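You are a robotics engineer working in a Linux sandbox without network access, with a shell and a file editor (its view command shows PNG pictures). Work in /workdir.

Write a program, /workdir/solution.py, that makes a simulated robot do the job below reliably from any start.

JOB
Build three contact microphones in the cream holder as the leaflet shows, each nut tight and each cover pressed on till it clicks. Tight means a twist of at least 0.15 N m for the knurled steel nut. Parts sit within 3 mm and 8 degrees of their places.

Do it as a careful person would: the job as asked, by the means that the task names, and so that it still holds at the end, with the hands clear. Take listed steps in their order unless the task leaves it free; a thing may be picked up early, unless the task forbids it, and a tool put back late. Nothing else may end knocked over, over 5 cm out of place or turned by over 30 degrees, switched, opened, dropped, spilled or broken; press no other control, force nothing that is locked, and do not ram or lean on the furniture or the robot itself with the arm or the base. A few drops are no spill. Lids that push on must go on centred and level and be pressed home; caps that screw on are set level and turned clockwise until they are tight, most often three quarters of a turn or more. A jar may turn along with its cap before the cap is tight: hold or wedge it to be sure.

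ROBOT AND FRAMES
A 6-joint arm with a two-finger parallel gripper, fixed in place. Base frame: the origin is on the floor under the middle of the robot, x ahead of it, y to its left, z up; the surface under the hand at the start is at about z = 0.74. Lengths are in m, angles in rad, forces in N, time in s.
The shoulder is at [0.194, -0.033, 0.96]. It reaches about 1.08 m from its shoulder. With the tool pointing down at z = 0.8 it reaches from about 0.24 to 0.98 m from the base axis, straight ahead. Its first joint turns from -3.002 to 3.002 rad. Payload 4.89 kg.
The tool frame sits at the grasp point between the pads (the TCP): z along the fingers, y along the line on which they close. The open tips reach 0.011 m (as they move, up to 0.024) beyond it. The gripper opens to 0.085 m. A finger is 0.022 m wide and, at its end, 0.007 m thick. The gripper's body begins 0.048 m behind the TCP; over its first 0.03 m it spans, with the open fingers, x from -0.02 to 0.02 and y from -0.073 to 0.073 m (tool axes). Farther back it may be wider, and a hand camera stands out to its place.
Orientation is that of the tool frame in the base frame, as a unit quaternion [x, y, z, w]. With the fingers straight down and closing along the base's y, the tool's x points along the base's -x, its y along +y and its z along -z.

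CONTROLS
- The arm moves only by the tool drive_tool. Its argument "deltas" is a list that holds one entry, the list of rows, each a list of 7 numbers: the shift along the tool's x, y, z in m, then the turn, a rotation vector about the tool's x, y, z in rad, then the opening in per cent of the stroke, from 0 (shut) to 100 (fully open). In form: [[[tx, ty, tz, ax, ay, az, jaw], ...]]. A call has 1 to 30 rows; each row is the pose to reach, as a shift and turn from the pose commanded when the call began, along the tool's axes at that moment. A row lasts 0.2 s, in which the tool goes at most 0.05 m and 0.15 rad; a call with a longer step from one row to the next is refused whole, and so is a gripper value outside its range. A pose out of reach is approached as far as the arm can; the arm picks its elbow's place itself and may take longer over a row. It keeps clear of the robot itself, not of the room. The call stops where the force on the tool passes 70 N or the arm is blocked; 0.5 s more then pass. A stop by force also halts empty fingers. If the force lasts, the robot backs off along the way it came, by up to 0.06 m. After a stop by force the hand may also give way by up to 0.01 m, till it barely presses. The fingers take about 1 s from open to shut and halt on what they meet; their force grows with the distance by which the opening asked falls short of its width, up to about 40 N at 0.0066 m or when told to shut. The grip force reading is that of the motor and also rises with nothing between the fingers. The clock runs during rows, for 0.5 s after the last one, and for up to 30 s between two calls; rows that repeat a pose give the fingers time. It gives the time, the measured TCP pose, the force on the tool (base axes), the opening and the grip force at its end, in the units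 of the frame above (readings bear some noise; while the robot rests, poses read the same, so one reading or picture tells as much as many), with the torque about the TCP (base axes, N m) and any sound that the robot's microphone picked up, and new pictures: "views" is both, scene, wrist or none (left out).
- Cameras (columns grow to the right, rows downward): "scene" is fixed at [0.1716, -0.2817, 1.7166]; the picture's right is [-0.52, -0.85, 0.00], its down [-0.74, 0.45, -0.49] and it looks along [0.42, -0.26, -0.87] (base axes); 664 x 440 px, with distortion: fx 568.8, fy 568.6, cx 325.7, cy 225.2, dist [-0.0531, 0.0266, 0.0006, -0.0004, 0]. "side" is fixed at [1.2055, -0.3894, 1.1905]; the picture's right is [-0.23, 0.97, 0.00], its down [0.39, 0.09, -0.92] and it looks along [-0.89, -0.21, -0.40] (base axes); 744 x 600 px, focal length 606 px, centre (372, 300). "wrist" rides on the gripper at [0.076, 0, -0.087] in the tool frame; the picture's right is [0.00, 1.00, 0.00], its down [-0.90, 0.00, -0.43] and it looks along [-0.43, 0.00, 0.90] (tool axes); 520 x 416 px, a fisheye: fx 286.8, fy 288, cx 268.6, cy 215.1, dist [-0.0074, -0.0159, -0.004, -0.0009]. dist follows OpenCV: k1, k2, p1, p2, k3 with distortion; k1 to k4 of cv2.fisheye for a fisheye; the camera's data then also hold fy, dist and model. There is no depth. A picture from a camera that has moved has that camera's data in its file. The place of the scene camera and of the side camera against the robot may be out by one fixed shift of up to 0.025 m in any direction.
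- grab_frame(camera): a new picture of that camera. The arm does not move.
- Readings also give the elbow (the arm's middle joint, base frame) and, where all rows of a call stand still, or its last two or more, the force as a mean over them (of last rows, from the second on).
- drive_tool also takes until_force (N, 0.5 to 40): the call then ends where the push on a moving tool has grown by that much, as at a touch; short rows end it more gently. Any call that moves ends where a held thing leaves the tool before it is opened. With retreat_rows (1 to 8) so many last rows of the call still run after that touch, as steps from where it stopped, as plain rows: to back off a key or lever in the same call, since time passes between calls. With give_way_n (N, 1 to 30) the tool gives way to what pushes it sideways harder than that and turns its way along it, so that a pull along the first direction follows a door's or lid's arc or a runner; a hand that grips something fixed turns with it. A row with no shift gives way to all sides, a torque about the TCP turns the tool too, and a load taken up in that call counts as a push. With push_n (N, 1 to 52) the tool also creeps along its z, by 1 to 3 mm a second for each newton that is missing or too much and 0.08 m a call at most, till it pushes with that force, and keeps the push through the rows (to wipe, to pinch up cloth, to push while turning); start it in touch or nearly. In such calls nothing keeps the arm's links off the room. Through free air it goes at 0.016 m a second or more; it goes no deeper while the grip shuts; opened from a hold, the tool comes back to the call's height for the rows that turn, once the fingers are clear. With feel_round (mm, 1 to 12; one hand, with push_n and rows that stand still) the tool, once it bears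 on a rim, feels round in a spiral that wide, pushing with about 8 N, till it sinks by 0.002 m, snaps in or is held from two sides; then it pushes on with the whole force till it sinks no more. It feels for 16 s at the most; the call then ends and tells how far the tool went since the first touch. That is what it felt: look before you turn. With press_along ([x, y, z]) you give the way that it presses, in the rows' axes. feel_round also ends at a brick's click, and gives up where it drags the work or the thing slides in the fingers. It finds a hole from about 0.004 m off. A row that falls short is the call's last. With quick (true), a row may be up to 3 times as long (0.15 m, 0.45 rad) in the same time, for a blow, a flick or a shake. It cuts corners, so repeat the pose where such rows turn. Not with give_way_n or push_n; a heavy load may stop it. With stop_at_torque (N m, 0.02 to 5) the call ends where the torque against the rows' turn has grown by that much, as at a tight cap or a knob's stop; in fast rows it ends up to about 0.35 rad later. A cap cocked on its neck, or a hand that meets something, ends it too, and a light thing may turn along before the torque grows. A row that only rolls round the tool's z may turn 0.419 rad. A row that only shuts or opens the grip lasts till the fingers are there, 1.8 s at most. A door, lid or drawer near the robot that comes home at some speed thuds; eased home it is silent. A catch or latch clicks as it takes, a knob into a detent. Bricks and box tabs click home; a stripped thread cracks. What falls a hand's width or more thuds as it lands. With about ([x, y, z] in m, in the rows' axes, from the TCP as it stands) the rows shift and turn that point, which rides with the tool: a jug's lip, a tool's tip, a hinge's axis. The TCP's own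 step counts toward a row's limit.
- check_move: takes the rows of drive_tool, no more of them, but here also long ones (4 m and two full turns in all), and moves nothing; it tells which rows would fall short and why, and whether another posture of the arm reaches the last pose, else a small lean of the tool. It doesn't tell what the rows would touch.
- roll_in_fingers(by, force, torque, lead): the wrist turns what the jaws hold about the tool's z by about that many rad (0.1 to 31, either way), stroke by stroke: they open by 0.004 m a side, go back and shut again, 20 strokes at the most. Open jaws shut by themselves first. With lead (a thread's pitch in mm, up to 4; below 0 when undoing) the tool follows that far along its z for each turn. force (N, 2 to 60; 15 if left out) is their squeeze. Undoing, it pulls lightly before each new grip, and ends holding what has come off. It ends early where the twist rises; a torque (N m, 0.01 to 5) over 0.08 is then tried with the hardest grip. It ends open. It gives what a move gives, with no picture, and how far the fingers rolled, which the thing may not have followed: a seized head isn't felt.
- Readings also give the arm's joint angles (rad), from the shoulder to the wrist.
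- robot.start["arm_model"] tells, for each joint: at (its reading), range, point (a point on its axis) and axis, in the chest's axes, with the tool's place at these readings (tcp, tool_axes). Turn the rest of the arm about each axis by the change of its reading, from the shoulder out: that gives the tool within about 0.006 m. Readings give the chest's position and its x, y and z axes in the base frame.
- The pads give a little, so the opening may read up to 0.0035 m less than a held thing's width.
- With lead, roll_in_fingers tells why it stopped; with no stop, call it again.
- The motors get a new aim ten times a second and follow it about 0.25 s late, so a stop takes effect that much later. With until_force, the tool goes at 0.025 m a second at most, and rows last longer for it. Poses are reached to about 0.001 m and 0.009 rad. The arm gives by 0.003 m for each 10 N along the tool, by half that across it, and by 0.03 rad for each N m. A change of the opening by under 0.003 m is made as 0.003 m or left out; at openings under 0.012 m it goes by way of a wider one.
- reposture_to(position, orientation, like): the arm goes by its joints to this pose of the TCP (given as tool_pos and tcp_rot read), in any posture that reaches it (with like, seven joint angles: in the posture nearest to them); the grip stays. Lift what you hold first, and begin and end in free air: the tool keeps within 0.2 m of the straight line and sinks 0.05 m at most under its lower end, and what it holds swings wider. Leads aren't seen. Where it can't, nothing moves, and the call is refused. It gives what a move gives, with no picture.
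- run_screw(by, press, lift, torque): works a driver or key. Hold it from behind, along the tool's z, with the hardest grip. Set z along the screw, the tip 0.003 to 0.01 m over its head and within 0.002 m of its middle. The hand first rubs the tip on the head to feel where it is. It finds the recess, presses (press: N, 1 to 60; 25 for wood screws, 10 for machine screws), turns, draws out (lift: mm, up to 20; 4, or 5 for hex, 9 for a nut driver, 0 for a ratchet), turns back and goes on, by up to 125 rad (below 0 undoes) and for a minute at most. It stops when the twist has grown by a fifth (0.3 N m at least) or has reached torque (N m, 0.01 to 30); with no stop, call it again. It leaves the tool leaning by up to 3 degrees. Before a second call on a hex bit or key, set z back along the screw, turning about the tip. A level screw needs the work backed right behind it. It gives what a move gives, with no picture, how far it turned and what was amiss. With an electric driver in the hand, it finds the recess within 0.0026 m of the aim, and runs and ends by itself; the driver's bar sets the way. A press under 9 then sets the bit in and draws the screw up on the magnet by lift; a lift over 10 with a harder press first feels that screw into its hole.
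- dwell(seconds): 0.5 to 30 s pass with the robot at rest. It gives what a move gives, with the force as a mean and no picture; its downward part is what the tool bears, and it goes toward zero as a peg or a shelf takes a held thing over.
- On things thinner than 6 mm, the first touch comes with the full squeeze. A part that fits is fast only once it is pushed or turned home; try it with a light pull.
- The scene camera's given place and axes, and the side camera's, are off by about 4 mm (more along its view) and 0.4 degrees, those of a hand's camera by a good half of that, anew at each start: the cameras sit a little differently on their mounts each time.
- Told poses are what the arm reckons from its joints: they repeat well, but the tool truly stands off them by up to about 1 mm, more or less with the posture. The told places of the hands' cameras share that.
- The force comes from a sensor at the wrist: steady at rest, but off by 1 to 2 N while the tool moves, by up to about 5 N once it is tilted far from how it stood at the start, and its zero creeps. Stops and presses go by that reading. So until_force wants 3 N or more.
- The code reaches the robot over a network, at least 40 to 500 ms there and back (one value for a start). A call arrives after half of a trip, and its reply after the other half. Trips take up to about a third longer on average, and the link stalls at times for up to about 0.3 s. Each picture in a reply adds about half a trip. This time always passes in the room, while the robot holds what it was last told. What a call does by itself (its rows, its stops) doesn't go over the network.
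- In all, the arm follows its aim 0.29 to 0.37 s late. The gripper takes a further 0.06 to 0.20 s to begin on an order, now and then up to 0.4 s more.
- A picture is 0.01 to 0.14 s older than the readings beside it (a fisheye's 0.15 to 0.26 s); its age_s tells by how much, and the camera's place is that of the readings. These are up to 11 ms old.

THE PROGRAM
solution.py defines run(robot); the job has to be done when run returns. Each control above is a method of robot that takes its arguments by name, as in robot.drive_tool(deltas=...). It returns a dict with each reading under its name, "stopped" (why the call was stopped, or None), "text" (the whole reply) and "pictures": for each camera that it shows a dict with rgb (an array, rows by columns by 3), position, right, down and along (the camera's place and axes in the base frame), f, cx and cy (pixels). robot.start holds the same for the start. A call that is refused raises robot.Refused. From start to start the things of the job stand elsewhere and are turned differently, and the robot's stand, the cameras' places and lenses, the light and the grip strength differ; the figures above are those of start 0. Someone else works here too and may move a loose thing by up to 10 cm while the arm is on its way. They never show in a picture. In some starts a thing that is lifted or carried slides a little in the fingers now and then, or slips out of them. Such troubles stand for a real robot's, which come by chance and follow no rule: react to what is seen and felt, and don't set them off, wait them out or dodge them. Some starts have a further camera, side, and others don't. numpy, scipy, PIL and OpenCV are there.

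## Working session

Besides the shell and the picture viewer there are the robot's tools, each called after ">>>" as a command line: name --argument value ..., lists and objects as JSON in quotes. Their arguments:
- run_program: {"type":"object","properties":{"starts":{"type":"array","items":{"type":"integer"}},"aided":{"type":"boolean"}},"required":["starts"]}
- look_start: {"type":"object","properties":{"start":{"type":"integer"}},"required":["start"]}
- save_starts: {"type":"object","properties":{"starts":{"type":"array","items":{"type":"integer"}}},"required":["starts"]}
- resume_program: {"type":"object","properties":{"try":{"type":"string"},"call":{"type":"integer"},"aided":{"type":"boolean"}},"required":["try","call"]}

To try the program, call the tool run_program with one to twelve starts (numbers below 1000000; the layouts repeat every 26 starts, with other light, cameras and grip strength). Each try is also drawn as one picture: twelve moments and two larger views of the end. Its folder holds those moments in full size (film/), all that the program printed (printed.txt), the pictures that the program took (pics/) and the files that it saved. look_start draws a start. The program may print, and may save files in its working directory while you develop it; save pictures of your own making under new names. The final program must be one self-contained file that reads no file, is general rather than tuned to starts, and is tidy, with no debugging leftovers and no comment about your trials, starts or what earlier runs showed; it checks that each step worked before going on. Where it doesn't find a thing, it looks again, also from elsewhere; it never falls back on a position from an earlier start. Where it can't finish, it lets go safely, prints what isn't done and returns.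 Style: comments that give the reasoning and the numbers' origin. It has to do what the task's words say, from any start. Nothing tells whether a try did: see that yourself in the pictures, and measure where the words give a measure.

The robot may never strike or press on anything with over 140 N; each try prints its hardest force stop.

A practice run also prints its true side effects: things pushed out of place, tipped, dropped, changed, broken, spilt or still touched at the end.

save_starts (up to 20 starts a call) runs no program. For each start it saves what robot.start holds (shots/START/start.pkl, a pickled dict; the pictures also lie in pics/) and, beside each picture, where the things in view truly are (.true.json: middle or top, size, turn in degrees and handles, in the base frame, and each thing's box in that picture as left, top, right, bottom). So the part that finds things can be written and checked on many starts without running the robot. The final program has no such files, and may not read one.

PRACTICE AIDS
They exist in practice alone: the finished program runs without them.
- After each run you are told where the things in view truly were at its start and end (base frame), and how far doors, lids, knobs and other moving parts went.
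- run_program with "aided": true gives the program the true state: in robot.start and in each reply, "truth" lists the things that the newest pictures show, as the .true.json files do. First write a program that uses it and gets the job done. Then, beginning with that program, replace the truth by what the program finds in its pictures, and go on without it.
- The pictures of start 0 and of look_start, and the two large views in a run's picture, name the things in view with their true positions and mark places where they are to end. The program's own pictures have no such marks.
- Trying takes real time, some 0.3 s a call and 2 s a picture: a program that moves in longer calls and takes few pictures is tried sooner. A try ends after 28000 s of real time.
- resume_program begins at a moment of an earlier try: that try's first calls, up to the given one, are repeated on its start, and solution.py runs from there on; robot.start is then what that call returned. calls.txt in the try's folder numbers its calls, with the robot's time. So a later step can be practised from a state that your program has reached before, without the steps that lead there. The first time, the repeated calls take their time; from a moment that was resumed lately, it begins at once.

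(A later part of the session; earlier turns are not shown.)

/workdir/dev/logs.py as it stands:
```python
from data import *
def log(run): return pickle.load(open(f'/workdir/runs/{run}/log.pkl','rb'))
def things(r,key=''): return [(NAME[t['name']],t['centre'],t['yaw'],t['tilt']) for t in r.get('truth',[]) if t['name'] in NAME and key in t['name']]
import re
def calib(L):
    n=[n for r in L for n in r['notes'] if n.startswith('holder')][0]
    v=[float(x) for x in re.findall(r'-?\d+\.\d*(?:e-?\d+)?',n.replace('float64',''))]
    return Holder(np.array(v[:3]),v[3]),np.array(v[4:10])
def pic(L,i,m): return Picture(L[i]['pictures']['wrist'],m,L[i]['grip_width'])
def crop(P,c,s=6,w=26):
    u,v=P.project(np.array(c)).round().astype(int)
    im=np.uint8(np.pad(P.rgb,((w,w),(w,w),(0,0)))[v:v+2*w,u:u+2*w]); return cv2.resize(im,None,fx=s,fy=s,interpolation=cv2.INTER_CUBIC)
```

View /workdir/runs/014_start16/film.png

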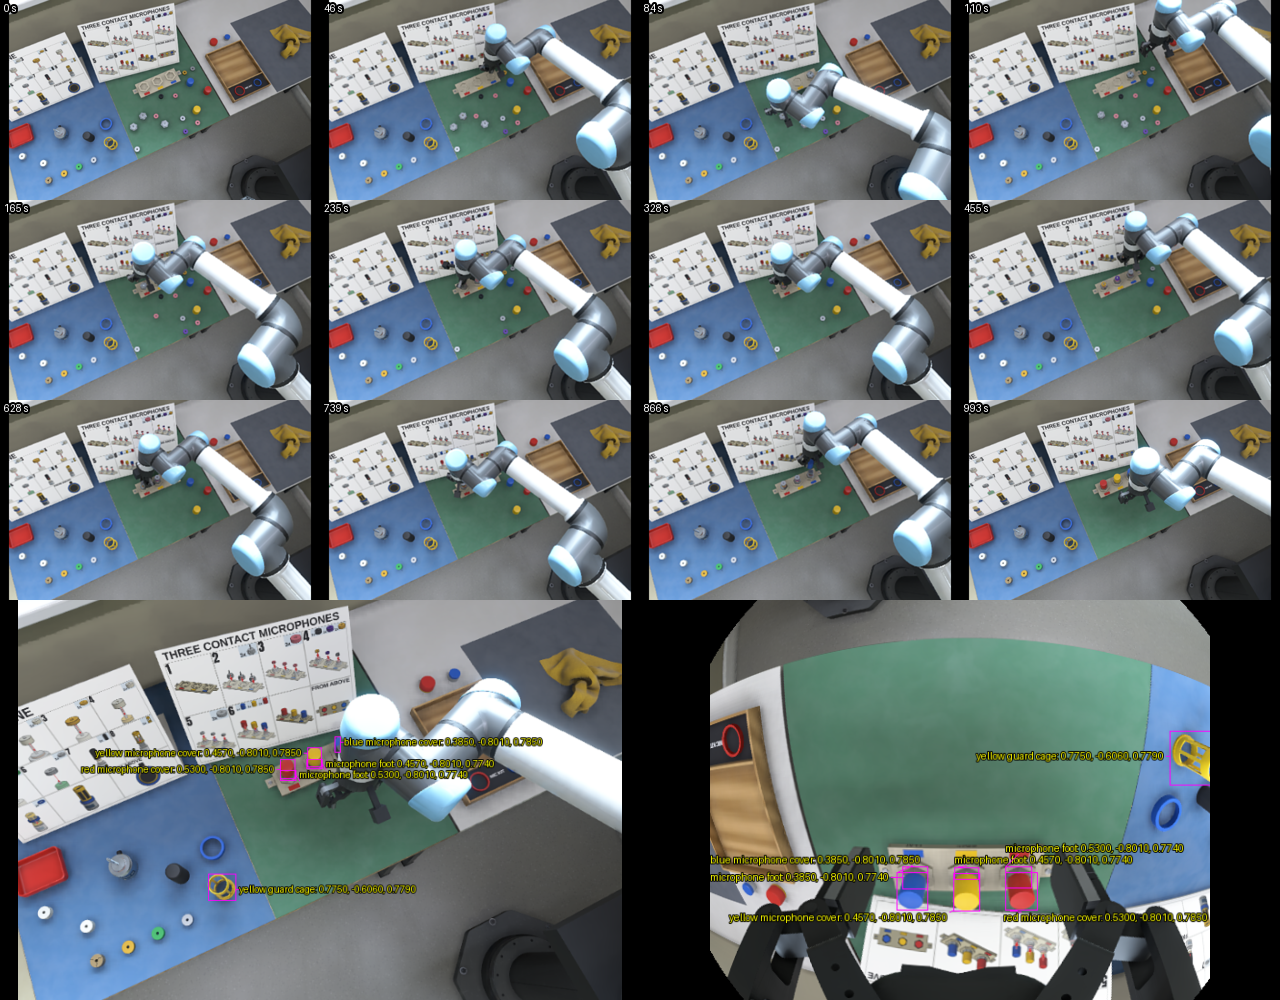

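```bash
cd /workdir && grep -h " held\| gripped" runs/014_*/trace.txt | python3 -c "
import sys,re,numpy as np
H=[];G=[]
for l in sys.stdin:
    v=[float(x) for x in re.findall(r'-?\d+\.\d*',l)]
    (H if 'held' in l else G).append(v[1:6])
H=np.array(H);G=np.array(G)
np.set_printoptions(precision=2,suppress=True,linewidth=200)
print('held x',np.sort(H[:,1]));print('held y',np.sort(H[:,2]));print('held z',np.sort(H[:,3]));print('score',np.sort(H[:,0]));print('yaw',np.sort(H[:,4]))
print('grip x',np.sort(G[:,1]));print('score',np.sort(G[:,0]))
"; grep -h "lower\|height" runs/014_start0/trace.txt runs/014_start19/trace.txt | awk '{printf "%s %s %s %s | ", $1,$4,$5,$6} END{print ""}'; grep -n "slipped\|aside\|recover\|blocked\|parts" runs/014_start0/trace.txt runs/014_start19/trace.txt; sed -n '/^4[0-9] /,/^6[5-9] /p' runs/014_start19/trace.txt | cut -c1-200
```

```text
held x [-0.31 -0.24 -0.24 -0.23 -0.17 -0.14 -0.11 -0.1  -0.09 -0.09 -0.08 -0.08 -0.06 -0.05 -0.05 -0.05 -0.04 -0.04 -0.04 -0.02 -0.02 -0.01  0.   -0.   -0.   -0.   -0.   -0.    0.   -0.    0.    0.01  0.01
  0.01  0.01  0.02  0.02  0.02  0.03  0.03  0.03  0.03  0.05  0.06  0.07  0.08  0.09  0.1   0.11  0.11  0.11  0.12  0.12  0.12  0.13  0.22  0.77]
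held y [-0.29 -0.22 -0.18 -0.18 -0.15 -0.14 -0.13 -0.12 -0.1  -0.09 -0.09 -0.09 -0.09 -0.08 -0.08 -0.07 -0.06 -0.06 -0.06 -0.05 -0.04 -0.04 -0.03 -0.03 -0.03 -0.03 -0.02 -0.02 -0.02 -0.02 -0.01 -0.01 -0.01
  0.    0.    0.01  0.01  0.02  0.02  0.03  0.03  0.04  0.04  0.04  0.05  0.05  0.07  0.07  0.07  0.07  0.09  0.1   0.1   0.13  0.16  0.16  0.21]
held z [-6.51 -3.84 -3.32 -1.4  -1.38 -1.13  0.    0.    0.    0.    0.    0.    0.    0.    0.    0.    0.    0.    0.    0.    0.    0.    0.    0.    0.    0.    0.    0.    0.    0.    0.    0.    0.
  0.    0.    0.    0.    0.    0.    0.    0.    0.    0.    0.    0.    0.    0.    0.    0.    0.    0.    0.    0.    0.    0.    0.    0.  ]
score [0.42 0.46 0.46 0.55 0.55 0.63 0.64 0.65 0.65 0.67 0.68 0.68 0.69 0.71 0.72 0.72 0.72 0.73 0.73 0.74 0.74 0.74 0.75 0.75 0.76 0.77 0.78 0.79 0.8  0.8  0.81 0.81 0.81 0.82 0.82 0.82 0.83 0.84 0.85
 0.85 0.86 0.86 0.86 0.86 0.87 0.88 0.88 0.88 0.88 0.9  0.91 0.95 0.95 0.95 0.96 0.96 0.98]
yaw [-3.5 -2.2 -1.8 -1.5 -0.7 -0.6 -0.4 -0.2 -0.1 -0.1 -0.1  0.   0.   0.   0.   0.   0.   0.   0.   0.   0.   0.   0.   0.   0.   0.   0.   0.   0.   0.   0.   0.   0.   0.   0.   0.   0.   0.   0.
  0.   0.   0.   0.   0.   0.   0.   0.   0.   0.   0.   0.3  0.6  0.6  0.7  0.8  0.9  1.2]
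grip x [-0.19 -0.14 -0.11 -0.05  0.05  0.06  0.07  0.09  0.14  0.16  0.17  0.17  0.24  0.24  0.25  0.26  0.31  0.33  0.35  0.37  0.39  0.4   0.48  0.5   0.5   0.53  0.6   0.63  0.66  0.67  0.68  0.73  0.75
  0.79  0.82  0.84  0.85  0.9   0.96  0.97  1.06  1.1   1.12  1.13  1.13  1.18  1.3   1.49  1.59]
score [0.61 0.65 0.67 0.67 0.67 0.68 0.69 0.71 0.72 0.72 0.73 0.75 0.76 0.76 0.77 0.79 0.79 0.79 0.79 0.8  0.8  0.8  0.81 0.81 0.81 0.81 0.81 0.81 0.81 0.84 0.84 0.84 0.84 0.84 0.84 0.87 0.87 0.88 0.89
 0.89 0.89 0.92 0.92 0.93 0.93 0.93 0.96 0.96 1.  ]
21 4 True 5.0 | 22 8 True 5.0 | 23 5.0   | 26 4 True 1.59 | 27 8 True 1.59 | 28 0.18   | 37 4 True 0.0 | 48 4 True 0.0 | 57 4 True -0.3 | 66 4 True 0.2 | 75 4 True 0.0 | 84 4 True 0.1 | 93 4 True 0.1 | 113 4 True 0.09 | 122 4 True -0.2 | 181 4 True -0.2 | 246 4 True -0.0 | 354 4 True 0.1 | 372 4 True -0.0 | 390 4 True 3.39 | 391 8 False 0.4 | 21 4 True 3.0 | 22 8 True -0.3 | 32 4 True 4.1 | 33 8 True 3.1 | 34 3.3   | 37 4 True 2.9 | 38 8 True -0.2 | 47 4 True 4.77 | 48 8 True 3.37 | 49 4.07   | 52 4 True 5.27 | 53 8 True 4.47 | 54 4.57   | 65 4 True 3.2 | 66 8 True 0.0 | 75 4 True -0.2 | 96 4 True -0.18 | 105 4 True 0.1 | 114 4 True 16.6 | 115 8 False -0.4 | 124 4 True 17.21 | 125 8 True 0.11 | 134 4 True 0.1 | 143 4 True -0.0 | 195 4 True -0.1 | 247 4 True 0.0 | 298 4 True 0.1 | 316 4 True 0.1 | 334 4 True 2.9 | 335 8 True 0.1 | 
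runs/014_start0/trace.txt:2:14 49.9 parts 15 []
runs/014_start0/trace.txt:75:106 273.8 parts 7 []
runs/014_start0/trace.txt:122:232 545.4  slipped 0.02 [ 0.6017 -0.5287  0.8534]
runs/014_start0/trace.txt:123:238 562.9 parts 4 []
runs/014_start0/trace.txt:124:239 568.5 recover nut [ 0.5986 -0.4894  0.7401] 1.0 3.44 3.6
runs/014_start19/trace.txt:2:14 54.5 parts 15 [('foot', [0.417, -0.506], 0.62)]
runs/014_start19/trace.txt:39:54 153.8  aside [ 0.527 -0.641  0.74 ] 90 0
runs/014_start19/trace.txt:60:82 226.4  slipped 0.0196 [ 0.4811 -0.5563  0.8518]
runs/014_start19/trace.txt:61:88 245.6 parts 11 []
runs/014_start19/trace.txt:62:89 251.8 recover piezo washer [ 0.4972 -0.5213  0.74  ] 1.0 3.41 3.59
40 121.8  check 0.52 [-0.03 -0.21  0.  ] 0.4
40 121.8 plan foot 4.4 (array([ 0.417, -0.506,  0.771]), 93, 0) 90
41 125.3  look 0.55 [ 0.1 -0.   0. ] []
44 132.4  grip 0.032 17.2 [0.4, 0.4, 0.3] inf
44 132.4  gripped 0.67 [ 1.1 -0.1  0. ] -0.7
45 136.0  held 0.65 [-0.    0.1  -1.13] -0.4
47 140.8  lower 4 True 4.77 [0.0, 1.0, 0.2] 0.032
48 142.6  lower 8 True 3.37 [-0.2, 0.6, -1.1] 0.032
49 143.7  held 0.82 [ 0.22 -0.15  0.  ] 0.8
49 143.7  height 4.07
50 146.3  held 0.68 [-0.04 -0.08  0.  ] 1.2
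52 151.0  lower 4 True 5.27 [-0.2, 1.0, -0.1] 0.032
53 152.7  lower 8 True 4.47 [-0.3, 1.7, 0.1] 0.032
54 153.8  held 0.82 [0.11 0.07 0.  ] 0.9
54 153.8  height 4.57
54 153.8  aside [ 0.527 -0.641  0.74 ] 90 0
58 162.8 plan foot 3.1 (array([ 0.527, -0.641,  0.771]), 450, 0) 90
59 165.4  look 0.67 [ 0.1 -2.   0. ] []
62 172.6  grip 0.032 16.8 [-0.3, 0.8, 0.5] inf
62 172.6  gripped 0.61 [ 1.06 -0.14  0.  ] -0.9
63 175.9  held 0.73 [-0.09 -0.06  0.  ] 0.7
65 180.7  lower 4 True 3.2 [-0.2, 0.4, -1.6] 0.032
```

```bash
cd /workdir && sed -n 1,52p runs/014_start19/trace.txt | cut -c1-200; sed -n 1,32p runs/014_start0/trace.txt | cut -c1-200; cat dev/inhand.py; grep -n "def put" -A60 src_v1/70_job.py | head -120
```

```text
14 54.5 holder Holder(at=array([ 0.3571, -0.7507,  0.74  ]), yaw=np.float64(-0.0007967306755911679)) [-0.0002 -0.001   0.0011 -0.0011  0.0023  0.0004] 0.9255952380952381
14 54.5 parts 15 [('foot', [0.417, -0.506], 0.62)]
14 54.5 plan foot 2.7 (array([ 0.556, -0.598,  0.771]), 97, 0) 30
15 61.7  look 0.65 [0.1 0.3 0. ] []
18 68.4  grip 0.032 17.5 [-0.2, -0.2, 0.2] inf
18 68.4  gripped 0.65 [ 0.63 -0.06  0.  ] -1.1
19 72.6  held 0.55 [ 0.   -0.14  0.  ] -0.7
21 77.3  lower 4 True 3.0 [0.2, -0.2, -1.7] 0.032
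22 79.2  lower 8 True -0.3 [0.1, -0.4, 0.7] 0.032
24 83.3  check 0.45 [0.   0.21 0.  ] 1.2
25 86.9  check 0.68 [-0.07  0.03  0.  ] 0.6
25 86.9 plan foot 4.4 (array([ 0.526, -0.745,  0.771]), 114, 0) 90
26 90.6  look 0.65 [ 0.3 -0.1  0. ] []
29 97.6  grip 0.032 16.6 [-0.4, -0.1, 0.1] inf
29 97.6  gripped 0.67 [0.96 0.04 0.  ] -2.0
30 100.9  held 0.82 [-0.1  -0.22  0.  ] 0.3
32 105.5  lower 4 True 4.1 [0.1, 0.5, -0.2] 0.032
33 107.2  lower 8 True 3.1 [0.0, -0.2, -1.7] 0.032
34 108.3  held 0.72 [0.01 0.16 0.  ] 0.6
34 108.3  height 3.3
35 111.0  held 0.76 [-0.04  0.1   0.  ] -0.2
37 115.7  lower 4 True 2.9 [-0.1, 0.7, -2.2] 0.032
38 117.8  lower 8 True -0.2 [-0.4, 0.2, 0.4] 0.032
40 121.8  check 0.52 [-0.03 -0.21  0.  ] 0.4
40 121.8 plan foot 4.4 (array([ 0.417, -0.506,  0.771]), 93, 0) 90
41 125.3  look 0.55 [ 0.1 -0.   0. ] []
44 132.4  grip 0.032 17.2 [0.4, 0.4, 0.3] inf
44 132.4  gripped 0.67 [ 1.1 -0.1  0. ] -0.7
45 136.0  held 0.65 [-0.    0.1  -1.13] -0.4
47 140.8  lower 4 True 4.77 [0.0, 1.0, 0.2] 0.032
48 142.6  lower 8 True 3.37 [-0.2, 0.6, -1.1] 0.032
49 143.7  held 0.82 [ 0.22 -0.15  0.  ] 0.8
49 143.7  height 4.07
50 146.3  held 0.68 [-0.04 -0.08  0.  ] 1.2
52 151.0  lower 4 True 5.27 [-0.2, 1.0, -0.1] 0.032
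53 152.7  lower 8 True 4.47 [-0.3, 1.7, 0.1] 0.032
54 153.8  held 0.82 [0.11 0.07 0.  ] 0.9
54 153.8  height 4.57
54 153.8  aside [ 0.527 -0.641  0.74 ] 90 0
58 162.8 plan foot 3.1 (array([ 0.527, -0.641,  0.771]), 450, 0) 90
59 165.4  look 0.67 [ 0.1 -2.   0. ] []
62 172.6  grip 0.032 16.8 [-0.3, 0.8, 0.5] inf
62 172.6  gripped 0.61 [ 1.06 -0.14  0.  ] -0.9
63 175.9  held 0.73 [-0.09 -0.06  0.  ] 0.7
65 180.7  lower 4 True 3.2 [-0.2, 0.4, -1.6] 0.032
66 182.6  lower 8 True 0.0 [-0.2, 0.0, 0.6] 0.032
68 186.7  check 0.48 [-0.13 -0.18  0.  ] 0.1
68 186.7 plan piezo washer 2.8 (array([ 0.464, -0.65 ,  0.766]), 435, 0) 435
69 190.8  look 1.0 [0.1 0.2 0. ] []
72 198.3  grip 0.0224 20.3 [-0.2, 0.3, 0.3] 3.4
72 198.3  gripped 0.88 [ 0.85 -0.2   0.  ] 0.0
73 201.8  held 0.9 [-0.    0.04  0.  ] 0.0
14 49.9 holder Holder(at=array([ 0.5077, -0.7508,  0.7401]), yaw=np.float64(0.0003103964219004461)) [-0.0004 -0.0002  0.0008 -0.0055  0.0005  0.0004] 0.8353174603174603
14 49.9 parts 15 []
14 49.9 plan foot 4.1 (array([ 0.553, -0.627,  0.771]), 70, 0) 90
15 56.4  look 0.94 [0.1 0.3 0. ] []
18 62.5  grip 0.032 19.4 [-0.3, 0.1, 0.2] inf
18 62.5  gripped 0.84 [0.14 0.19 0.  ] -0.1
19 65.6  held 0.74 [ 0.03 -0.03  0.  ] -0.1
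21 69.7  lower 4 True 5.0 [-0.2, 0.4, 0.3] 0.032
22 71.1  lower 8 True 5.0 [-0.2, 0.2, 0.5] 0.032
23 72.0  held 0.42 [-0.    0.01 -3.84] -0.1
23 72.0  height 5.0
24 74.3  held 0.55 [ 0.   -0.02 -3.32] -1.8
26 78.7  lower 4 True 1.59 [0.3, 1.0, 0.2] 0.032
27 80.1  lower 8 True 1.59 [0.3, 1.0, 0.6] 0.032
28 81.0  held 0.67 [-0.    0.05 -1.4 ] -0.1
28 81.0  height 0.18
30 84.5  check 0.59 [0.35 0.08 0.  ] -0.8
30 84.5 plan foot 4.4 (array([ 0.493, -0.575,  0.771]), 123, 0) 90
31 87.7  look 0.79 [-0.2 -0.   0. ] []
34 93.8  grip 0.032 19.3 [-0.4, 0.3, 0.7] inf
34 93.8  gripped 0.68 [0.39 0.21 0.  ] 0.4
35 96.9  held 0.88 [-0.17  0.03  0.  ] 0.6
37 101.5  lower 4 True 0.0 [-0.1, -0.1, 1.0] 0.032
39 105.0  check 0.57 [0.04 0.15 0.  ] -0.3
39 105.0 plan foot 6.1 (array([ 0.657, -0.488,  0.772]), 296, 5) 90
41 113.0  look 0.88 [ 0.1 -0.   0. ] []
44 118.7  grip 0.032 19.0 [-1.2, 0.6, 0.4] inf
44 118.7  gripped 0.71 [0.53 0.26 0.  ] -1.4
46 126.8  held 0.73 [ 0.09 -0.13  0.  ] -0.6
48 131.3  lower 4 True 0.0 [0.3, 0.8, 0.6] 0.032
50 134.8  check 0.65 [ 0.09 -0.26  0.  ] -0.7
50 134.8 plan piezo washer 3.6 (array([ 0.695, -0.62 ,  0.766]), 90, 0) 435
import sys
from logs import *
# in-hand pose of the held part from truth at each call
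for run in sys.argv[1:]:
    L=log(run); print(run); last=None
    for i,r in enumerate(L):
        if i<14 or not (0.02<r['grip_width']<0.034) or r['grasp_force']<10: last=None; continue
        at=np.array(r['tool_pos']); R=Rotation.from_quat(r['tcp_rot']).as_matrix()
        T=[t for t in things(r) if np.linalg.norm(np.array(t[1])-at)<.045]
        if not T: continue
        t=min(T,key=lambda t:np.linalg.norm(np.array(t[1])-at-R[:,2]*.015))
        q=R.T@(np.array(t[1])-at)*1e3
        if last is not None and last[0]==t[0] and (np.linalg.norm(q-last[1])>1.8 or 2.5<t[3]<177) and t[0]!='nut' or (t[0]=='nut' and 2.5<t[3]<177): print('  ',i,t[0],last and last[1].round(1),q.round(1),t[3],[n[:60] for n in r['notes']])
        last=t[0],q
318:    def put(self, goal, pocket, leave):
319-        """Carry the held part to its pocket and bring it home. False if that failed."""
320-        kind, stack = goal.kind, self.stacks[pocket]
321-        view = self.pocket_view(goal.at, leave.yaw, leave.lean)
322-        picture = self.picture_from(view)
323-        if not self.grips(kind):
324-            print(" lost", self.arm.width) #dbg
325-            return False
326-        # The same picture shows the held part and the foot, so the camera's own errors cancel.
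327-        at, axes = picture.tool
328-        held = Part(goal.name, at + axes @ self.held.at, leave.yaw + 90 * DEG)
329-        seen = max((fit_part(held._replace(at=held.at + turn(UP, leave.yaw) @ (shift * MM, 0, 0)), [picture])
330-                    for shift in (0, -2, 2, -4, 4)), key=lambda part: part.score)
331-        slide = axes.T @ (seen.at - held.at)
332-        print(" held", round(seen.score, 2), (slide * 1e3).round(2), round(wrap(seen.yaw - held.yaw, 60 * DEG) / DEG, 1)) #dbg
333-        if seen.score < 0.45 or np.linalg.norm(slide) > 2 * MM:
334-            return False
335-        self.held = self.held._replace(at=self.held.at + slide)
336-        if stack:
337-            foot = fit_part(stack[0], [picture], seated=True)
338-            print(" foot", round(foot.score, 2), ((foot.at - stack[0].at) * 1e3).round(2)) #dbg
339-            if foot.score > 0.4 and np.linalg.norm(foot.at - stack[0].at) < 1.5 * MM:
340-                goal = goal._replace(at=foot.at + kind.seat * UP)
341-        seat = leave._replace(at=goal.at - leave.axes @ self.held.at)
342-        if not self.lower(goal, seat):
343-            return False
344-        if goal.name == "nut":
345-            self.screw(goal, pocket)
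346-        elif kind.shape == "cover":
347-            self.press()
348-        self.release(kind)
349-        seen = fit_part(goal, [self.picture_from(view)], seated=True)
350-        print(" check", round(seen.score, 2), ((seen.at - goal.at) * 1e3).round(2), round(wrap(seen.yaw - goal.yaw, 60 * DEG) / DEG, 1)) #dbg
351-        if seen.score < 0.4 or np.linalg.norm(seen.at - goal.at) > 3 * MM:
352-            raise Trouble(f"the {goal.name} is not seen in the {POCKETS[pocket]} pocket")
353-        stack.append(seen)
354-        return True
355-
356-    def lower(self, goal, seat):
357-        """Let the held part down till it bears. True if it then stands as low as it should."""
358-        kind = goal.kind
359-        # Heights over its seat: where the part meets the rim or the stud, and where it comes to rest.
360-        entry = RIM_TOP - PLATE_TOP if kind.shape == "foot" else STUD_TOP - kind.seat
361-        rest = NUT_REST - kind.seat if goal.name == "nut" else 1.2 * MM if kind.shape == "cover" else 0.0
362-        above = seat.moved((entry + 4 * MM) * UP)
363-        self.travel(above, rest=1)
364-        # After a miss, try a ring of places 1 mm off: the chamfers catch about that much.
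365-        for shift in np.vstack([np.zeros(3), circle(1 * MM, 0, 6)[0] @ turn(UP, seat.yaw).T]):
366-            if shift.any():
367-                self.move(self.arm.pose.moved(4 * MM * UP), above.moved(shift), step=5 * MM, rest=1)
368-            zero = np.array(self.arm.reading["force"])
369-            end = seat.moved(shift + (rest - 4 * MM) * UP)
370-            for force in (4, 8):
371-                stopped = self.arm.move(end, step=2 * MM, until_force=force)
372-                height = self.arm.at[2] - seat.at[2] - rest
373-                print(" lower", (shift * 1e3).round(1), force, bool(stopped), round(height * 1e3, 2), (self.arm.reading["force"] - zero).round(1), ((self.arm.at - end.at)[:2] * 1e3).round(1), self.arm.width) #dbg
374-                if height < 1.2 * MM:
375-                    return self.grips(kind)
376-        return False
377-
378-    def press(self):
```

```bash
cd /workdir && for r in runs/012_*; do echo $r; sed -n 3,24p $r/trace.txt | grep -v plan | cut -c1-100 | cut -d' ' -f3- | tr '\n' '|'; echo; done; ls -la runs/014_start19/ runs/014_start19/pics | head -30; head -c 1500 runs/014_start19/pics/*017*true* 2>/dev/null
```

```text
runs/012_start10
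fetch foot (array([ 0.719, -0.809,  0.773]), 318, -40)| look 0.89 [ 0.4 -0.   0. ] []| grip 0.032 [-0.4, -1.1, 2.0] [-0.3 -0.1  0.1]| look 0.89 [0.7 0.2 0. ] []| grip 0.032 [0.2, 0.0, 0.4] [ 0.1 -0.4  0.3]| held 0.78 [-0.04  0.27 -0.  ] -1.5| lower [0. 0. 0.] 4 True 0.2 [0.1 0.  1.5] [ 0.4 -0.2] 0.032| check 0.73 [ 0.07 -0.2   0.  ] -0.2| look 0.97 [0.  0.1 0. ] []| grip 0.032 [-0.2, 0.1, 0.9] [-0.  -0.4 -0.4]| held 0.66 [ 0.49  0.17 -0.09] -0.4| lower [0. 0. 0.] 4 True 3.4 [ 0.1  0.2 -0.4] [0.1 0.2] 0.032| lower [0. 0. 0.] 8 False 0.1 [-0.6  0.8  6. ] [0.4 0.3] 0.032| check 0.59 [0.11 0.23 0.  ] -0.2| look 0.9 [0.1 0.1 0. ] []| grip 0.032 [-0.3, -0.3, 0.7] [ 0.3  0.5 -0.2]| held 0.57 [ 1.29  0.6  -0.35] 1.1| lower [0. 0. 0.] 4 True 6.89 [1.2 1.4 1. ] [0.3 0.1] 0.032| lower [0. 0. 0.] 8 True 5.19 [ 0.5  0.8 -0.3] [0.4 0.6] 0.032|
runs/012_start14
 look 0.77 [-0.   0.1  0. ] []| grip 0.032 [-0.2, 0.2, 1.4] [-0.2  0.1  0.5]| held 0.73 [-0.01  0.02  0.  ] -1.8| lower [0. 0. 0.] 4 True 2.3 [-0.1  0.   1.1] [ 0.2 -0.4] 0.032| lower [0. 0. 0.] 8 True 2.3 [-0.2 -0.3  1.4] [ 0.2 -0.4] 0.032| lower [0. 1. 0.] 4 True 2.6 [ 0.1 -0.5  2.4] [-0.3 -0.3] 0.032| lower [0. 1. 0.] 8 True 2.6 [0.3 0.  2.5] [-0.3 -0.5] 0.032| lower [-0.9  0.5  0. ] 4 True 5.5 [ 0.1 -0.5 -0.2] [ 0.2 -0.2] 0.032| lower [-0.9  0.5  0. ] 8 True 2.3 [ 0.4 -0.4  2.6] [ 0.2 -0.3] 0.032| lower [-0.9 -0.5  0. ] 4 True 6.2 [1.4 0.5 1.2] [0.4 0.1] 0.032| lower [-0.9 -0.5  0. ] 8 True 2.4 [ 0.2 -0.3  2.4] [0.3 0.5] 0.032| lower [-0. -1.  0.] 4 True 6.7 [-0.5  1.2  2. ] [-0.2 -0.1] 0.032| lower [-0. -1.  0.] 8 True 6.3 [-0.8  1.1  1.6] [-0.2  0.4] 0.032| lower [ 0.9 -0.5  0. ] 4 True 6.6 [-0.9  0.6  1.5] [-0.2  0.1] 0.032| lower [ 0.9 -0.5  0. ] 8 True 6.2 [-1.3  1.   1.2] [-0.6  0.3] 0.032| lower [0.9 0.5 0. ] 4 True 7.1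 [ 0.  -0.4 -0.4] [ 0.  -0.1] 0.032| lower [0.9 0.5 0. ] 8 True 2.2 [-0.8 -0.8  1.4] [-0.6 -0.2] 0.032| look 0.76 [ 0.1 -0.1  0. ] []| grip 0.032 [-0.5, -0.3, 0.5] [0.1 0.3 0.1]| held 0.72 [0.21 0.1  0.  ] -0.6|
runs/012_start15
 look 0.88 [-0.3  0.2  0. ] []| grip 0.032 [-0.2, 0.0, -0.1] [-0.6 -0.3  0.2]| held 0.81 [ 0.68  0.06 -0.  ] 0.7| lower [0. 0. 0.] 4 True 3.2 [ 0.1  0.8 -0.5] [0.2 0.1] 0.032| lower [0. 0. 0.] 8 False 0.1 [-1.4  3.2  6.9] [0.3 0.1] 0.032| check 0.68 [ 0.06 -0.16  0.  ] 1.4| look 0.77 [-0.   0.3  0. ] [Part(name='red cover', at=array([ 0.3713, -0.5759,  0.7405]), y|parts 13 []| look 0.81 [0.4 0.1 0. ] []| grip 0.032 [0.2, 0.2, 1.2] [-0.  -0.1 -0.1]| held 0.8 [0.64 0.23 0.  ] -1.1| lower [0. 0. 0.] 4 True 4.5 [ 0.  -0.1 -0.1] [ 0.  -0.2] 0.032| lower [0. 0. 0.] 8 True 0.3 [0.  0.1 1.1] [0.4 0. ] 0.032| check 0.89 [-0.38 -0.31  0.  ] -0.7| look 0.81 [0.5 0.4 0. ] []| grip 0.032 [-0.1, 0.0, 0.3] [ 0.  -0.2  0.1]| held 0.71 [ 0.    0.14 -0.  ] -2.0| lower [0. 0. 0.] 4 True 4.0 [0.2 1.  0.6] [0.2 0.5] 0.032|
runs/012_start16
 look 0.86 [0.5 0.4 0. ] []| grip 0.032 [-0.5, 0.8, 0.5] [ 0.2 -0.1  0.5]| held 0.71 [0.39 0.06 0.  ] 0.4| lower [0. 0. 0.] 4 True 8.7 [ 0.8  0.  -0.9] [0.4 0.5] 0.032| lower [0. 0. 0.] 8 True 4.7 [-0.1  0.4  1.5] [0.1 0.3] 0.032| lower [0. 1. 0.] 4 True 8.1 [ 0.  -0.3  0.1] [ 0.2 -0.5] 0.032| lower [0. 1. 0.] 8 True 4.7 [0.5 0.1 2.2] [ 0.3 -0.3] 0.032| lower [-0.9  0.5  0. ] 4 True 7.9 [ 2.3 -0.8 -0.4] [1.  0.1] 0.032| lower [-0.9  0.5  0. ] 8 True 4.7 [1.2 0.  1.7] [1.1 0. ] 0.032| lower [-0.9 -0.5  0. ] 4 True 8.9 [0.6 0.5 1.2] [0.7 0.4] 0.032| lower [-0.9 -0.5  0. ] 8 True 8.7 [1.  0.7 1. ] [0.9 0.5] 0.032| lower [-0. -1.  0.] 4 True 9.3 [0.4 1.4 0.8] [0.4 0. ] 0.032| lower [-0. -1.  0.] 8 True 8.8 [1.  2.6 2.1] [0.3 0.5] 0.032|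 lower [ 0.9 -0.5  0. ] 4 True 7.8 [0.4 0.5 0.5] [-0.5  0.5] 0.032| lower [ 0.9 -0.5  0. ] 8 True 4.6 [-0.3  0.3  2.1] [-0.3  0.4] 0.032| lower [0.9 0.5 0. ] 4 True 4.6 [-0.2 -0.3  2. ] [ 0.1 -0.3] 0.032| lower [0.9 0.5 0. ] 8 True 4.6 [-0.3  0.2  2.1] [ 0.1 -0.3] 0.032| look 0.85 [0.2 0.3 0. ] []| grip 0.032 [-0.3, 0.1, 0.1] [-0.4  0.   0. ]| held 0.52 [ 1.5   0.15 -0.  ] 2.8|
runs/012_start17
fetch foot (array([ 0.709, -0.767,  0.774]), 117, 25)| look 0.92 [ 0.2 -0.2  0. ] []| grip 0.032 [0.3, -0.3, 0.5] [-0.2  0.5 -0.2]| look 0.94 [-0.4  0.   0. ] []| grip 0.032 [-0.1, -0.2, 0.4] [ 0.  -0.4 -0.5]| held 0.84 [0.05 0.12 0.  ] -0.7| lower [0. 0. 0.] 4 True 0.0 [0.3 0.1 1.4] [-0.1 -0.4] 0.032| check 0.8 [ 0.03 -0.3   0.  ] 0.6| look 0.82 [-0.   0.2  0. ] []| grip 0.0 [-0.1, -0.2, 0.6] [-0.1 -0.4  0.4]|parts 14 []| look 0.85 [0.  0.1 0. ] []| grip 0.032 [0.3, -0.5, 1.0] [-0.  -0.2  0.2]| held 0.86 [ 0.21  0.2  -0.  ] -0.5| lower [0. 0. 0.] 4 True 0.1 [0.5 0.1 2.1] [ 0.  -0.1] 0.032| check 0.82 [0.05 0.2  0.  ] 0.5| look 0.72 [-0.1  0.2  0. ] []| grip 0.032 [-0.1, -0.3, 0.4] [-0.2 -0.2  0. ]|
runs/012_start18
 look 0.89 [-0.2  0.   0. ] []| grip 0.032 [-0.4, 0.2, 0.9] [ 0.2 -0.6  0. ]| held 0.65 [-0.04  0.37  0.  ] -1.0| lower [0. 0. 0.] 4 True 0.0 [0.  0.2 1.4] [-0.  -0.4] 0.032| check 0.64 [-0.5  -0.16  0.  ] 0.0| look 0.84 [-0.1  0.2  0. ] []| grip 0.032 [-0.7, -0.2, 0.5] [ 0.1 -0.1  0.2]| held 0.76 [-0.08  0.4  -0.  ] 0.8| lower [0. 0. 0.] 4 True 0.0 [-0.3 -0.2  1.7] [ 0.3 -0.4] 0.032| check 0.54 [-0.02 -0.3   0.  ] -0.1| look 0.86 [-0.  -0.4  0. ] []| grip 0.032 [-0.7, -0.1, 0.7] [-0.2  0.2 -0.1]| held 0.78 [ 0.25  0.35 -0.02] -1.4| lower [0. 0. 0.] 4 True 2.5 [-0.1 -0.2  1.2] [ 0.3 -0.2] 0.032| lower [0. 0. 0.] 8 True 2.5 [ 0.1 -0.1  1.7] [ 0.3 -0.2] 0.032| lower [-0.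  1.  0.] 4 True 2.4 [ 0.1 -0.4  2.1] [ 0.2 -0.6] 0.032| lower [-0.  1.  0.] 8 True 2.3 [ 0.4 -0.6  2.2] [ 0.2 -0.6] 0.032| lower [-0.9  0.5  0. ] 4 True 5.8 [ 1.5 -1.4 -0.8] [ 0.6 -0.4] 0.032| lower [-0.9  0.5  0. ] 8 True 2.6 [ 0.9 -0.3  1.8] [ 0.7 -0.2] 0.032|
runs/012_start19
 look 0.67 [0.2 0.3 0. ] []| grip 0.032 [-0.5, 0.2, 0.0] [-0.1 -0.   0.2]| held 0.57 [ 0.89 -0.1  -0.  ] -0.8| lower [0. 0. 0.] 4 True 3.2 [ 0.6  0.1 -0.3] [0.5 0.3] 0.032| lower [0. 0. 0.] 8 True 0.0 [0.1 0.2 2. ] [0.4 0.4] 0.032| check 0.39 [-0.02 -0.22  0.  ] 0.5|CRASH Traceback (most recent call last):|File "solution.py", line 1204, in run|  _run(spy)|  ~~~~^^^^^|File "solution.py", line 1178, in run|  job.fit(name, pocket)|  ~~~~~~~^^^^^^^^^^^^^^|File "solution.py", line 1014, in fit|  if leave and self.put(goal, pocket, leave):|               ~~~~~~~~^^^^^^^^^^^^^^^^^^^^^|File "solution.py", line 1057, in put|  raise Trouble(f"the {goal.name} is not seen in the {POCKETS[pocket]} pocket")|foot is not seen in the blue pocket||
runs/012_start20
 look 0.86 [-0.  -0.1  0. ] []| grip 0.032 [-0.4, -0.2, 0.0] [-0.  -0.1  0. ]| held 0.6 [0.97 0.27 0.  ] 1.0| lower [0. 0. 0.] 4 True 3.4 [ 0.  -0.5 -0.8] [-0.2  0. ] 0.032| lower [0. 0. 0.] 8 True -0.0 [ 0.6 -1.1  1.1] [-0.  0.] 0.032| check 0.7 [-0.23 -0.65  0.  ] 1.1| look 0.89 [ 0.3 -0.6  0. ] []| grip 0.032 [0.1, -0.5, -0.4] [ 0.2 -0.7  0. ]| held 0.85 [ 0.91  0.28 -0.  ] 0.9| lower [0. 0. 0.] 4 True 3.0 [-0.8  0.5 -1. ] [0.2 0.1] 0.032| lower [0. 0. 0.] 8 True -0.0 [-0.2 -0.1  0.7] [0.1 0.3] 0.032| check 0.63 [-0.03 -0.53  0.  ] -0.1| look 0.74 [-0.1  0.   0. ] []| grip 0.032 [-0.4, -0.7, -0.4] [0.4 0.1 0. ]| held 0.71 [0.45 0.18 0.  ] -0.5| lower [0. 0. 0.] 4 True 3.3 [ 0.5  0.9 -0.5] [ 0.2 -0.1] 0.032| lower [0. 0. 0.] 8 True 0.2 [0.3 0.2 1.9]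 [ 0.1 -0. ] 0.032| check 0.68 [-0.12 -0.61  0.  ] 0.0|
runs/012_start21
 look 0.77 [-0.2  0.3  0. ] []| grip 0.032 [0.4, 0.0, 0.6] [-0.1 -0.1  0.4]| held 0.61 [0.79 0.01 0.  ] -0.8| lower [0. 0. 0.] 4 True 3.0 [-0.6  0.7 -1.9] [0.2 0.4] 0.032| lower [0. 0. 0.] 8 True -0.2 [0.1 0.2 1.2] [0.1 0.4] 0.032| check 0.64 [-0.08 -0.17  0.  ] -0.9| look 0.81 [-0.   0.6  0. ] []| grip 0.032 [0.7, -0.1, 0.0] [-0.3 -0.1  0.4]| held 0.74 [ 0.05  0.09 -0.  ] -1.0| lower [0. 0. 0.] 4 True 3.49 [ 0.   0.9 -0.3] [0.3 0.7] 0.032| lower [0. 0. 0.] 8 False -0.01 [-0.4  2.9  5.8] [0.4 0.5] 0.032| check 0.7 [ 0.14 -0.3   0.  ] -0.1| look 0.88 [0.1 0.4 0. ] []| grip 0.032 [-0.2, -1.5, -0.2] [ 0.1  0.2 -0.7]| held 0.66 [ 0.37  0.1  -0.06] -1.0| lower [0. 0. 0.] 4 True 4.1 [-0.4  0.4  0.2] [-0.1  0.6] 0.032| lower [0. 0. 0.] 8 False -0.2 [1.7 1.8 6.6] [0.2 0.7] 0.032| check 0.69 [-0.12 -0.14  0.  ] -0.3|
runs/012_start22
 look 0.8 [0.2 0.2 0. ] []| grip 0.032 [0.0, -0.3, 0.2] [ 0.3 -0.2  0. ]| held 0.79 [ 0.14  0.06 -0.  ] -1.6| lower [0. 0. 0.] 4 True 3.6 [0.1 0.7 1.1] [-0.3  0.3] 0.032| lower [0. 0. 0.] 8 True 0.2 [ 0.6 -0.3  2.1] [-0.3  0.3] 0.032| check 0.5 [0.24 0.15 0.  ] -1.0| look 0.63 [ 0.5 -0.   0. ] []| grip 0.032 [-0.1, -0.5, -0.2] [ 0.2 -0.2 -0.1]| held 0.9 [-0.   0.1  0. ] -0.5| lower [0. 0. 0.] 4 True 4.0 [-0.9 -0.3  1.2] [0.1 0.4] 0.032| lower [0. 0. 0.] 8 True 3.2 [-0.2 -0.3 -0.1] [0.2 0.3] 0.032| lower [0. 1. 0.] 4 True 0.1 [0.  0.3 2.7] [ 0.  -0.3] 0.032| check 0.54 [0.53 0.51 0.  ] -0.7| look 0.7 [0.  0.2 0. ] []| grip 0.032 [-0.2, -0.1, 0.5] [ 0.4 -0.1 -0. ]| held 0.73 [ 0.47  0.15 -0.08] -0.1| lower [0. 0. 0.] 4 True 2.7 [-0.2  0.7  0.2] [-0.1 -0.1] 0.032| lower [0. 0. 0.] 8 False -0.3 [-0.8  1.3  4.7] [-0.2 -0. ] 0.032| check 0.74 [ 0.09 -0.2   0.  ] 0.1|
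runs/012_start3
fetch black weight (array([ 0.607, -0.858,  0.767]), 105, 35)| look 0.95 [-0.  -0.5  0. ] []| grip 0.0 [0.1, -0.5, -1.3] [ 0.3 -0.5  0.4]| look 0.79 [-0.1 -0.   0. ] []| grip 0.032 [0.8, -0.7, -0.3] [-0.2 -0.3 -0.3]| held 0.78 [ 0.17  0.15 -0.  ] -0.3| lower [0. 0. 0.] 4 True -0.1 [-0.6 -1.1  2.1] [ 0.2 -0.1] 0.032| check 0.64 [ 0.39 -0.2   0.  ] 0.2| look 0.92 [-0.2  0.   0. ] []| grip 0.032 [0.4, -0.6, 0.7] [ 0.1 -0.2  0.4]| held 0.67 [-0.44  0.16  0.08] -0.3| lower [0. 0. 0.] 4 True -0.19 [0.1 0.4 1.4] [ 0.2 -0.2] 0.032| check 0.91 [0.3  0.06 0.  ] -0.0| look 0.71 [ 0.2 -0.1  0. ] []| grip 0.032 [0.0, 0.0, -0.1] [-0.2 -0.   0.4]| held 0.54 [ 0.22  0.16 -0.06] -0.2| lower [0. 0. 0.] 4 True 0.09 [-0.2  0.   0.5] [-0.  -0.2] 0.032| check 0.89 [ 0.34 -0.05  0.  ] 0.4|
runs/012_start7
 look 0.84 [0.1 0.1 0. ] []| grip 0.0319 [0.5, 0.4, 0.7] [ 0.  -0.2  0.2]| held 0.84 [-0.3   0.43 -0.  ] -0.2| lower [0. 0. 0.] 4 True 0.2 [-0.3  1.1  1.2] [0.2 0. ] 0.0319| check 0.57 [0.32 0.48 0.  ] 0.1| look 0.81 [0.  0.1 0. ] []| grip 0.0319 [0.0, 0.0, 0.8] [ 0.3 -0.4 -0.1]| held 0.68 [ 0.04  0.23 -0.  ] 0.1| lower [0. 0. 0.] 4 True 0.2 [0.7 0.6 1.3] [0.2 0.1] 0.0319| check 0.63 [0.15 0.3  0.  ] 0.9| look 0.76 [0. 0. 0.] []| grip 0.0319 [0.1, -1.4, -0.2] [0.  0.3 0.2]| held 0.56 [ 0.17  0.31 -0.06] 2.0| lower [0. 0. 0.] 4 True 0.0 [ 0.  -0.1  0.7] [-0.1 -0.2] 0.0319| check 0.52 [-0.2  -0.09  0.  ] -0.2| look 1.0 [0.4 0.  0. ] []| grip 0.0229 [1.3, 0.9, 0.3] [ 0.1 -0.1  0.2]| held 0.84 [-0.01  0.25 -0.  ] 0.0|
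runs/014_start19/:
total 62948
drwxr-xr-x  4 agent agent     4096 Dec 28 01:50 .
drwxr-xr-x 44 agent agent     4096 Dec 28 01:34 ..
-rw-r--r--  1 agent agent     7866 Jan  1  1970 calls.txt
drwxr-xr-x  2 agent agent     4096 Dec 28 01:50 film
-rw-r--r--  1 agent agent  1579178 Jan  1  1970 film.png
-rw-r--r--  1 agent agent 62750189 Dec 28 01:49 log.pkl
drwxr-xr-x  2 agent agent    12288 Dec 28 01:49 pics
-rw-r--r--  1 agent agent       37 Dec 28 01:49 printed.txt
-rw-r--r--  1 agent agent    74638 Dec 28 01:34 solution.py
-rw-r--r--  1 agent agent    10238 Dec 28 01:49 trace.txt

runs/014_start19/pics:
total 28024
drwxr-xr-x 2 agent agent  12288 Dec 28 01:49 .
drwxr-xr-x 4 agent agent   4096 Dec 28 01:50 ..
-rw-r--r-- 1 agent agent    278 Jan  1  1970 000_scene.json
-rw-r--r-- 1 agent agent 409411 Jan  1  1970 000_scene.png
-rw-r--r-- 1 agent agent    199 Jan  1  1970 000_side.json
-rw-r--r-- 1 agent agent 582194 Jan  1  1970 000_side.png
-rw-r--r-- 1 agent agent    276 Jan  1  1970 000_wrist.json
-rw-r--r-- 1 agent agent 298489 Jan  1  1970 000_wrist.png
-rw-r--r-- 1 agent agent    276 Jan  1  1970 001_wrist.json
-rw-r--r-- 1 agent agent 302950 Jan  1  1970 001_wrist.png
-rw-r--r-- 1 agent agent    273 Jan  1  1970 003_wrist.json
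-rw-r--r-- 1 agent agent 304650 Jan  1  1970 003_wrist.png
-rw-r--r-- 1 agent agent    274 Jan  1  1970 004_wrist.json
-rw-r--r-- 1 agent agent 309135 Jan  1  1970 004_wrist.png
-rw-r--r-- 1 agent agent    274 Jan  1  1970 006_wrist.json
```

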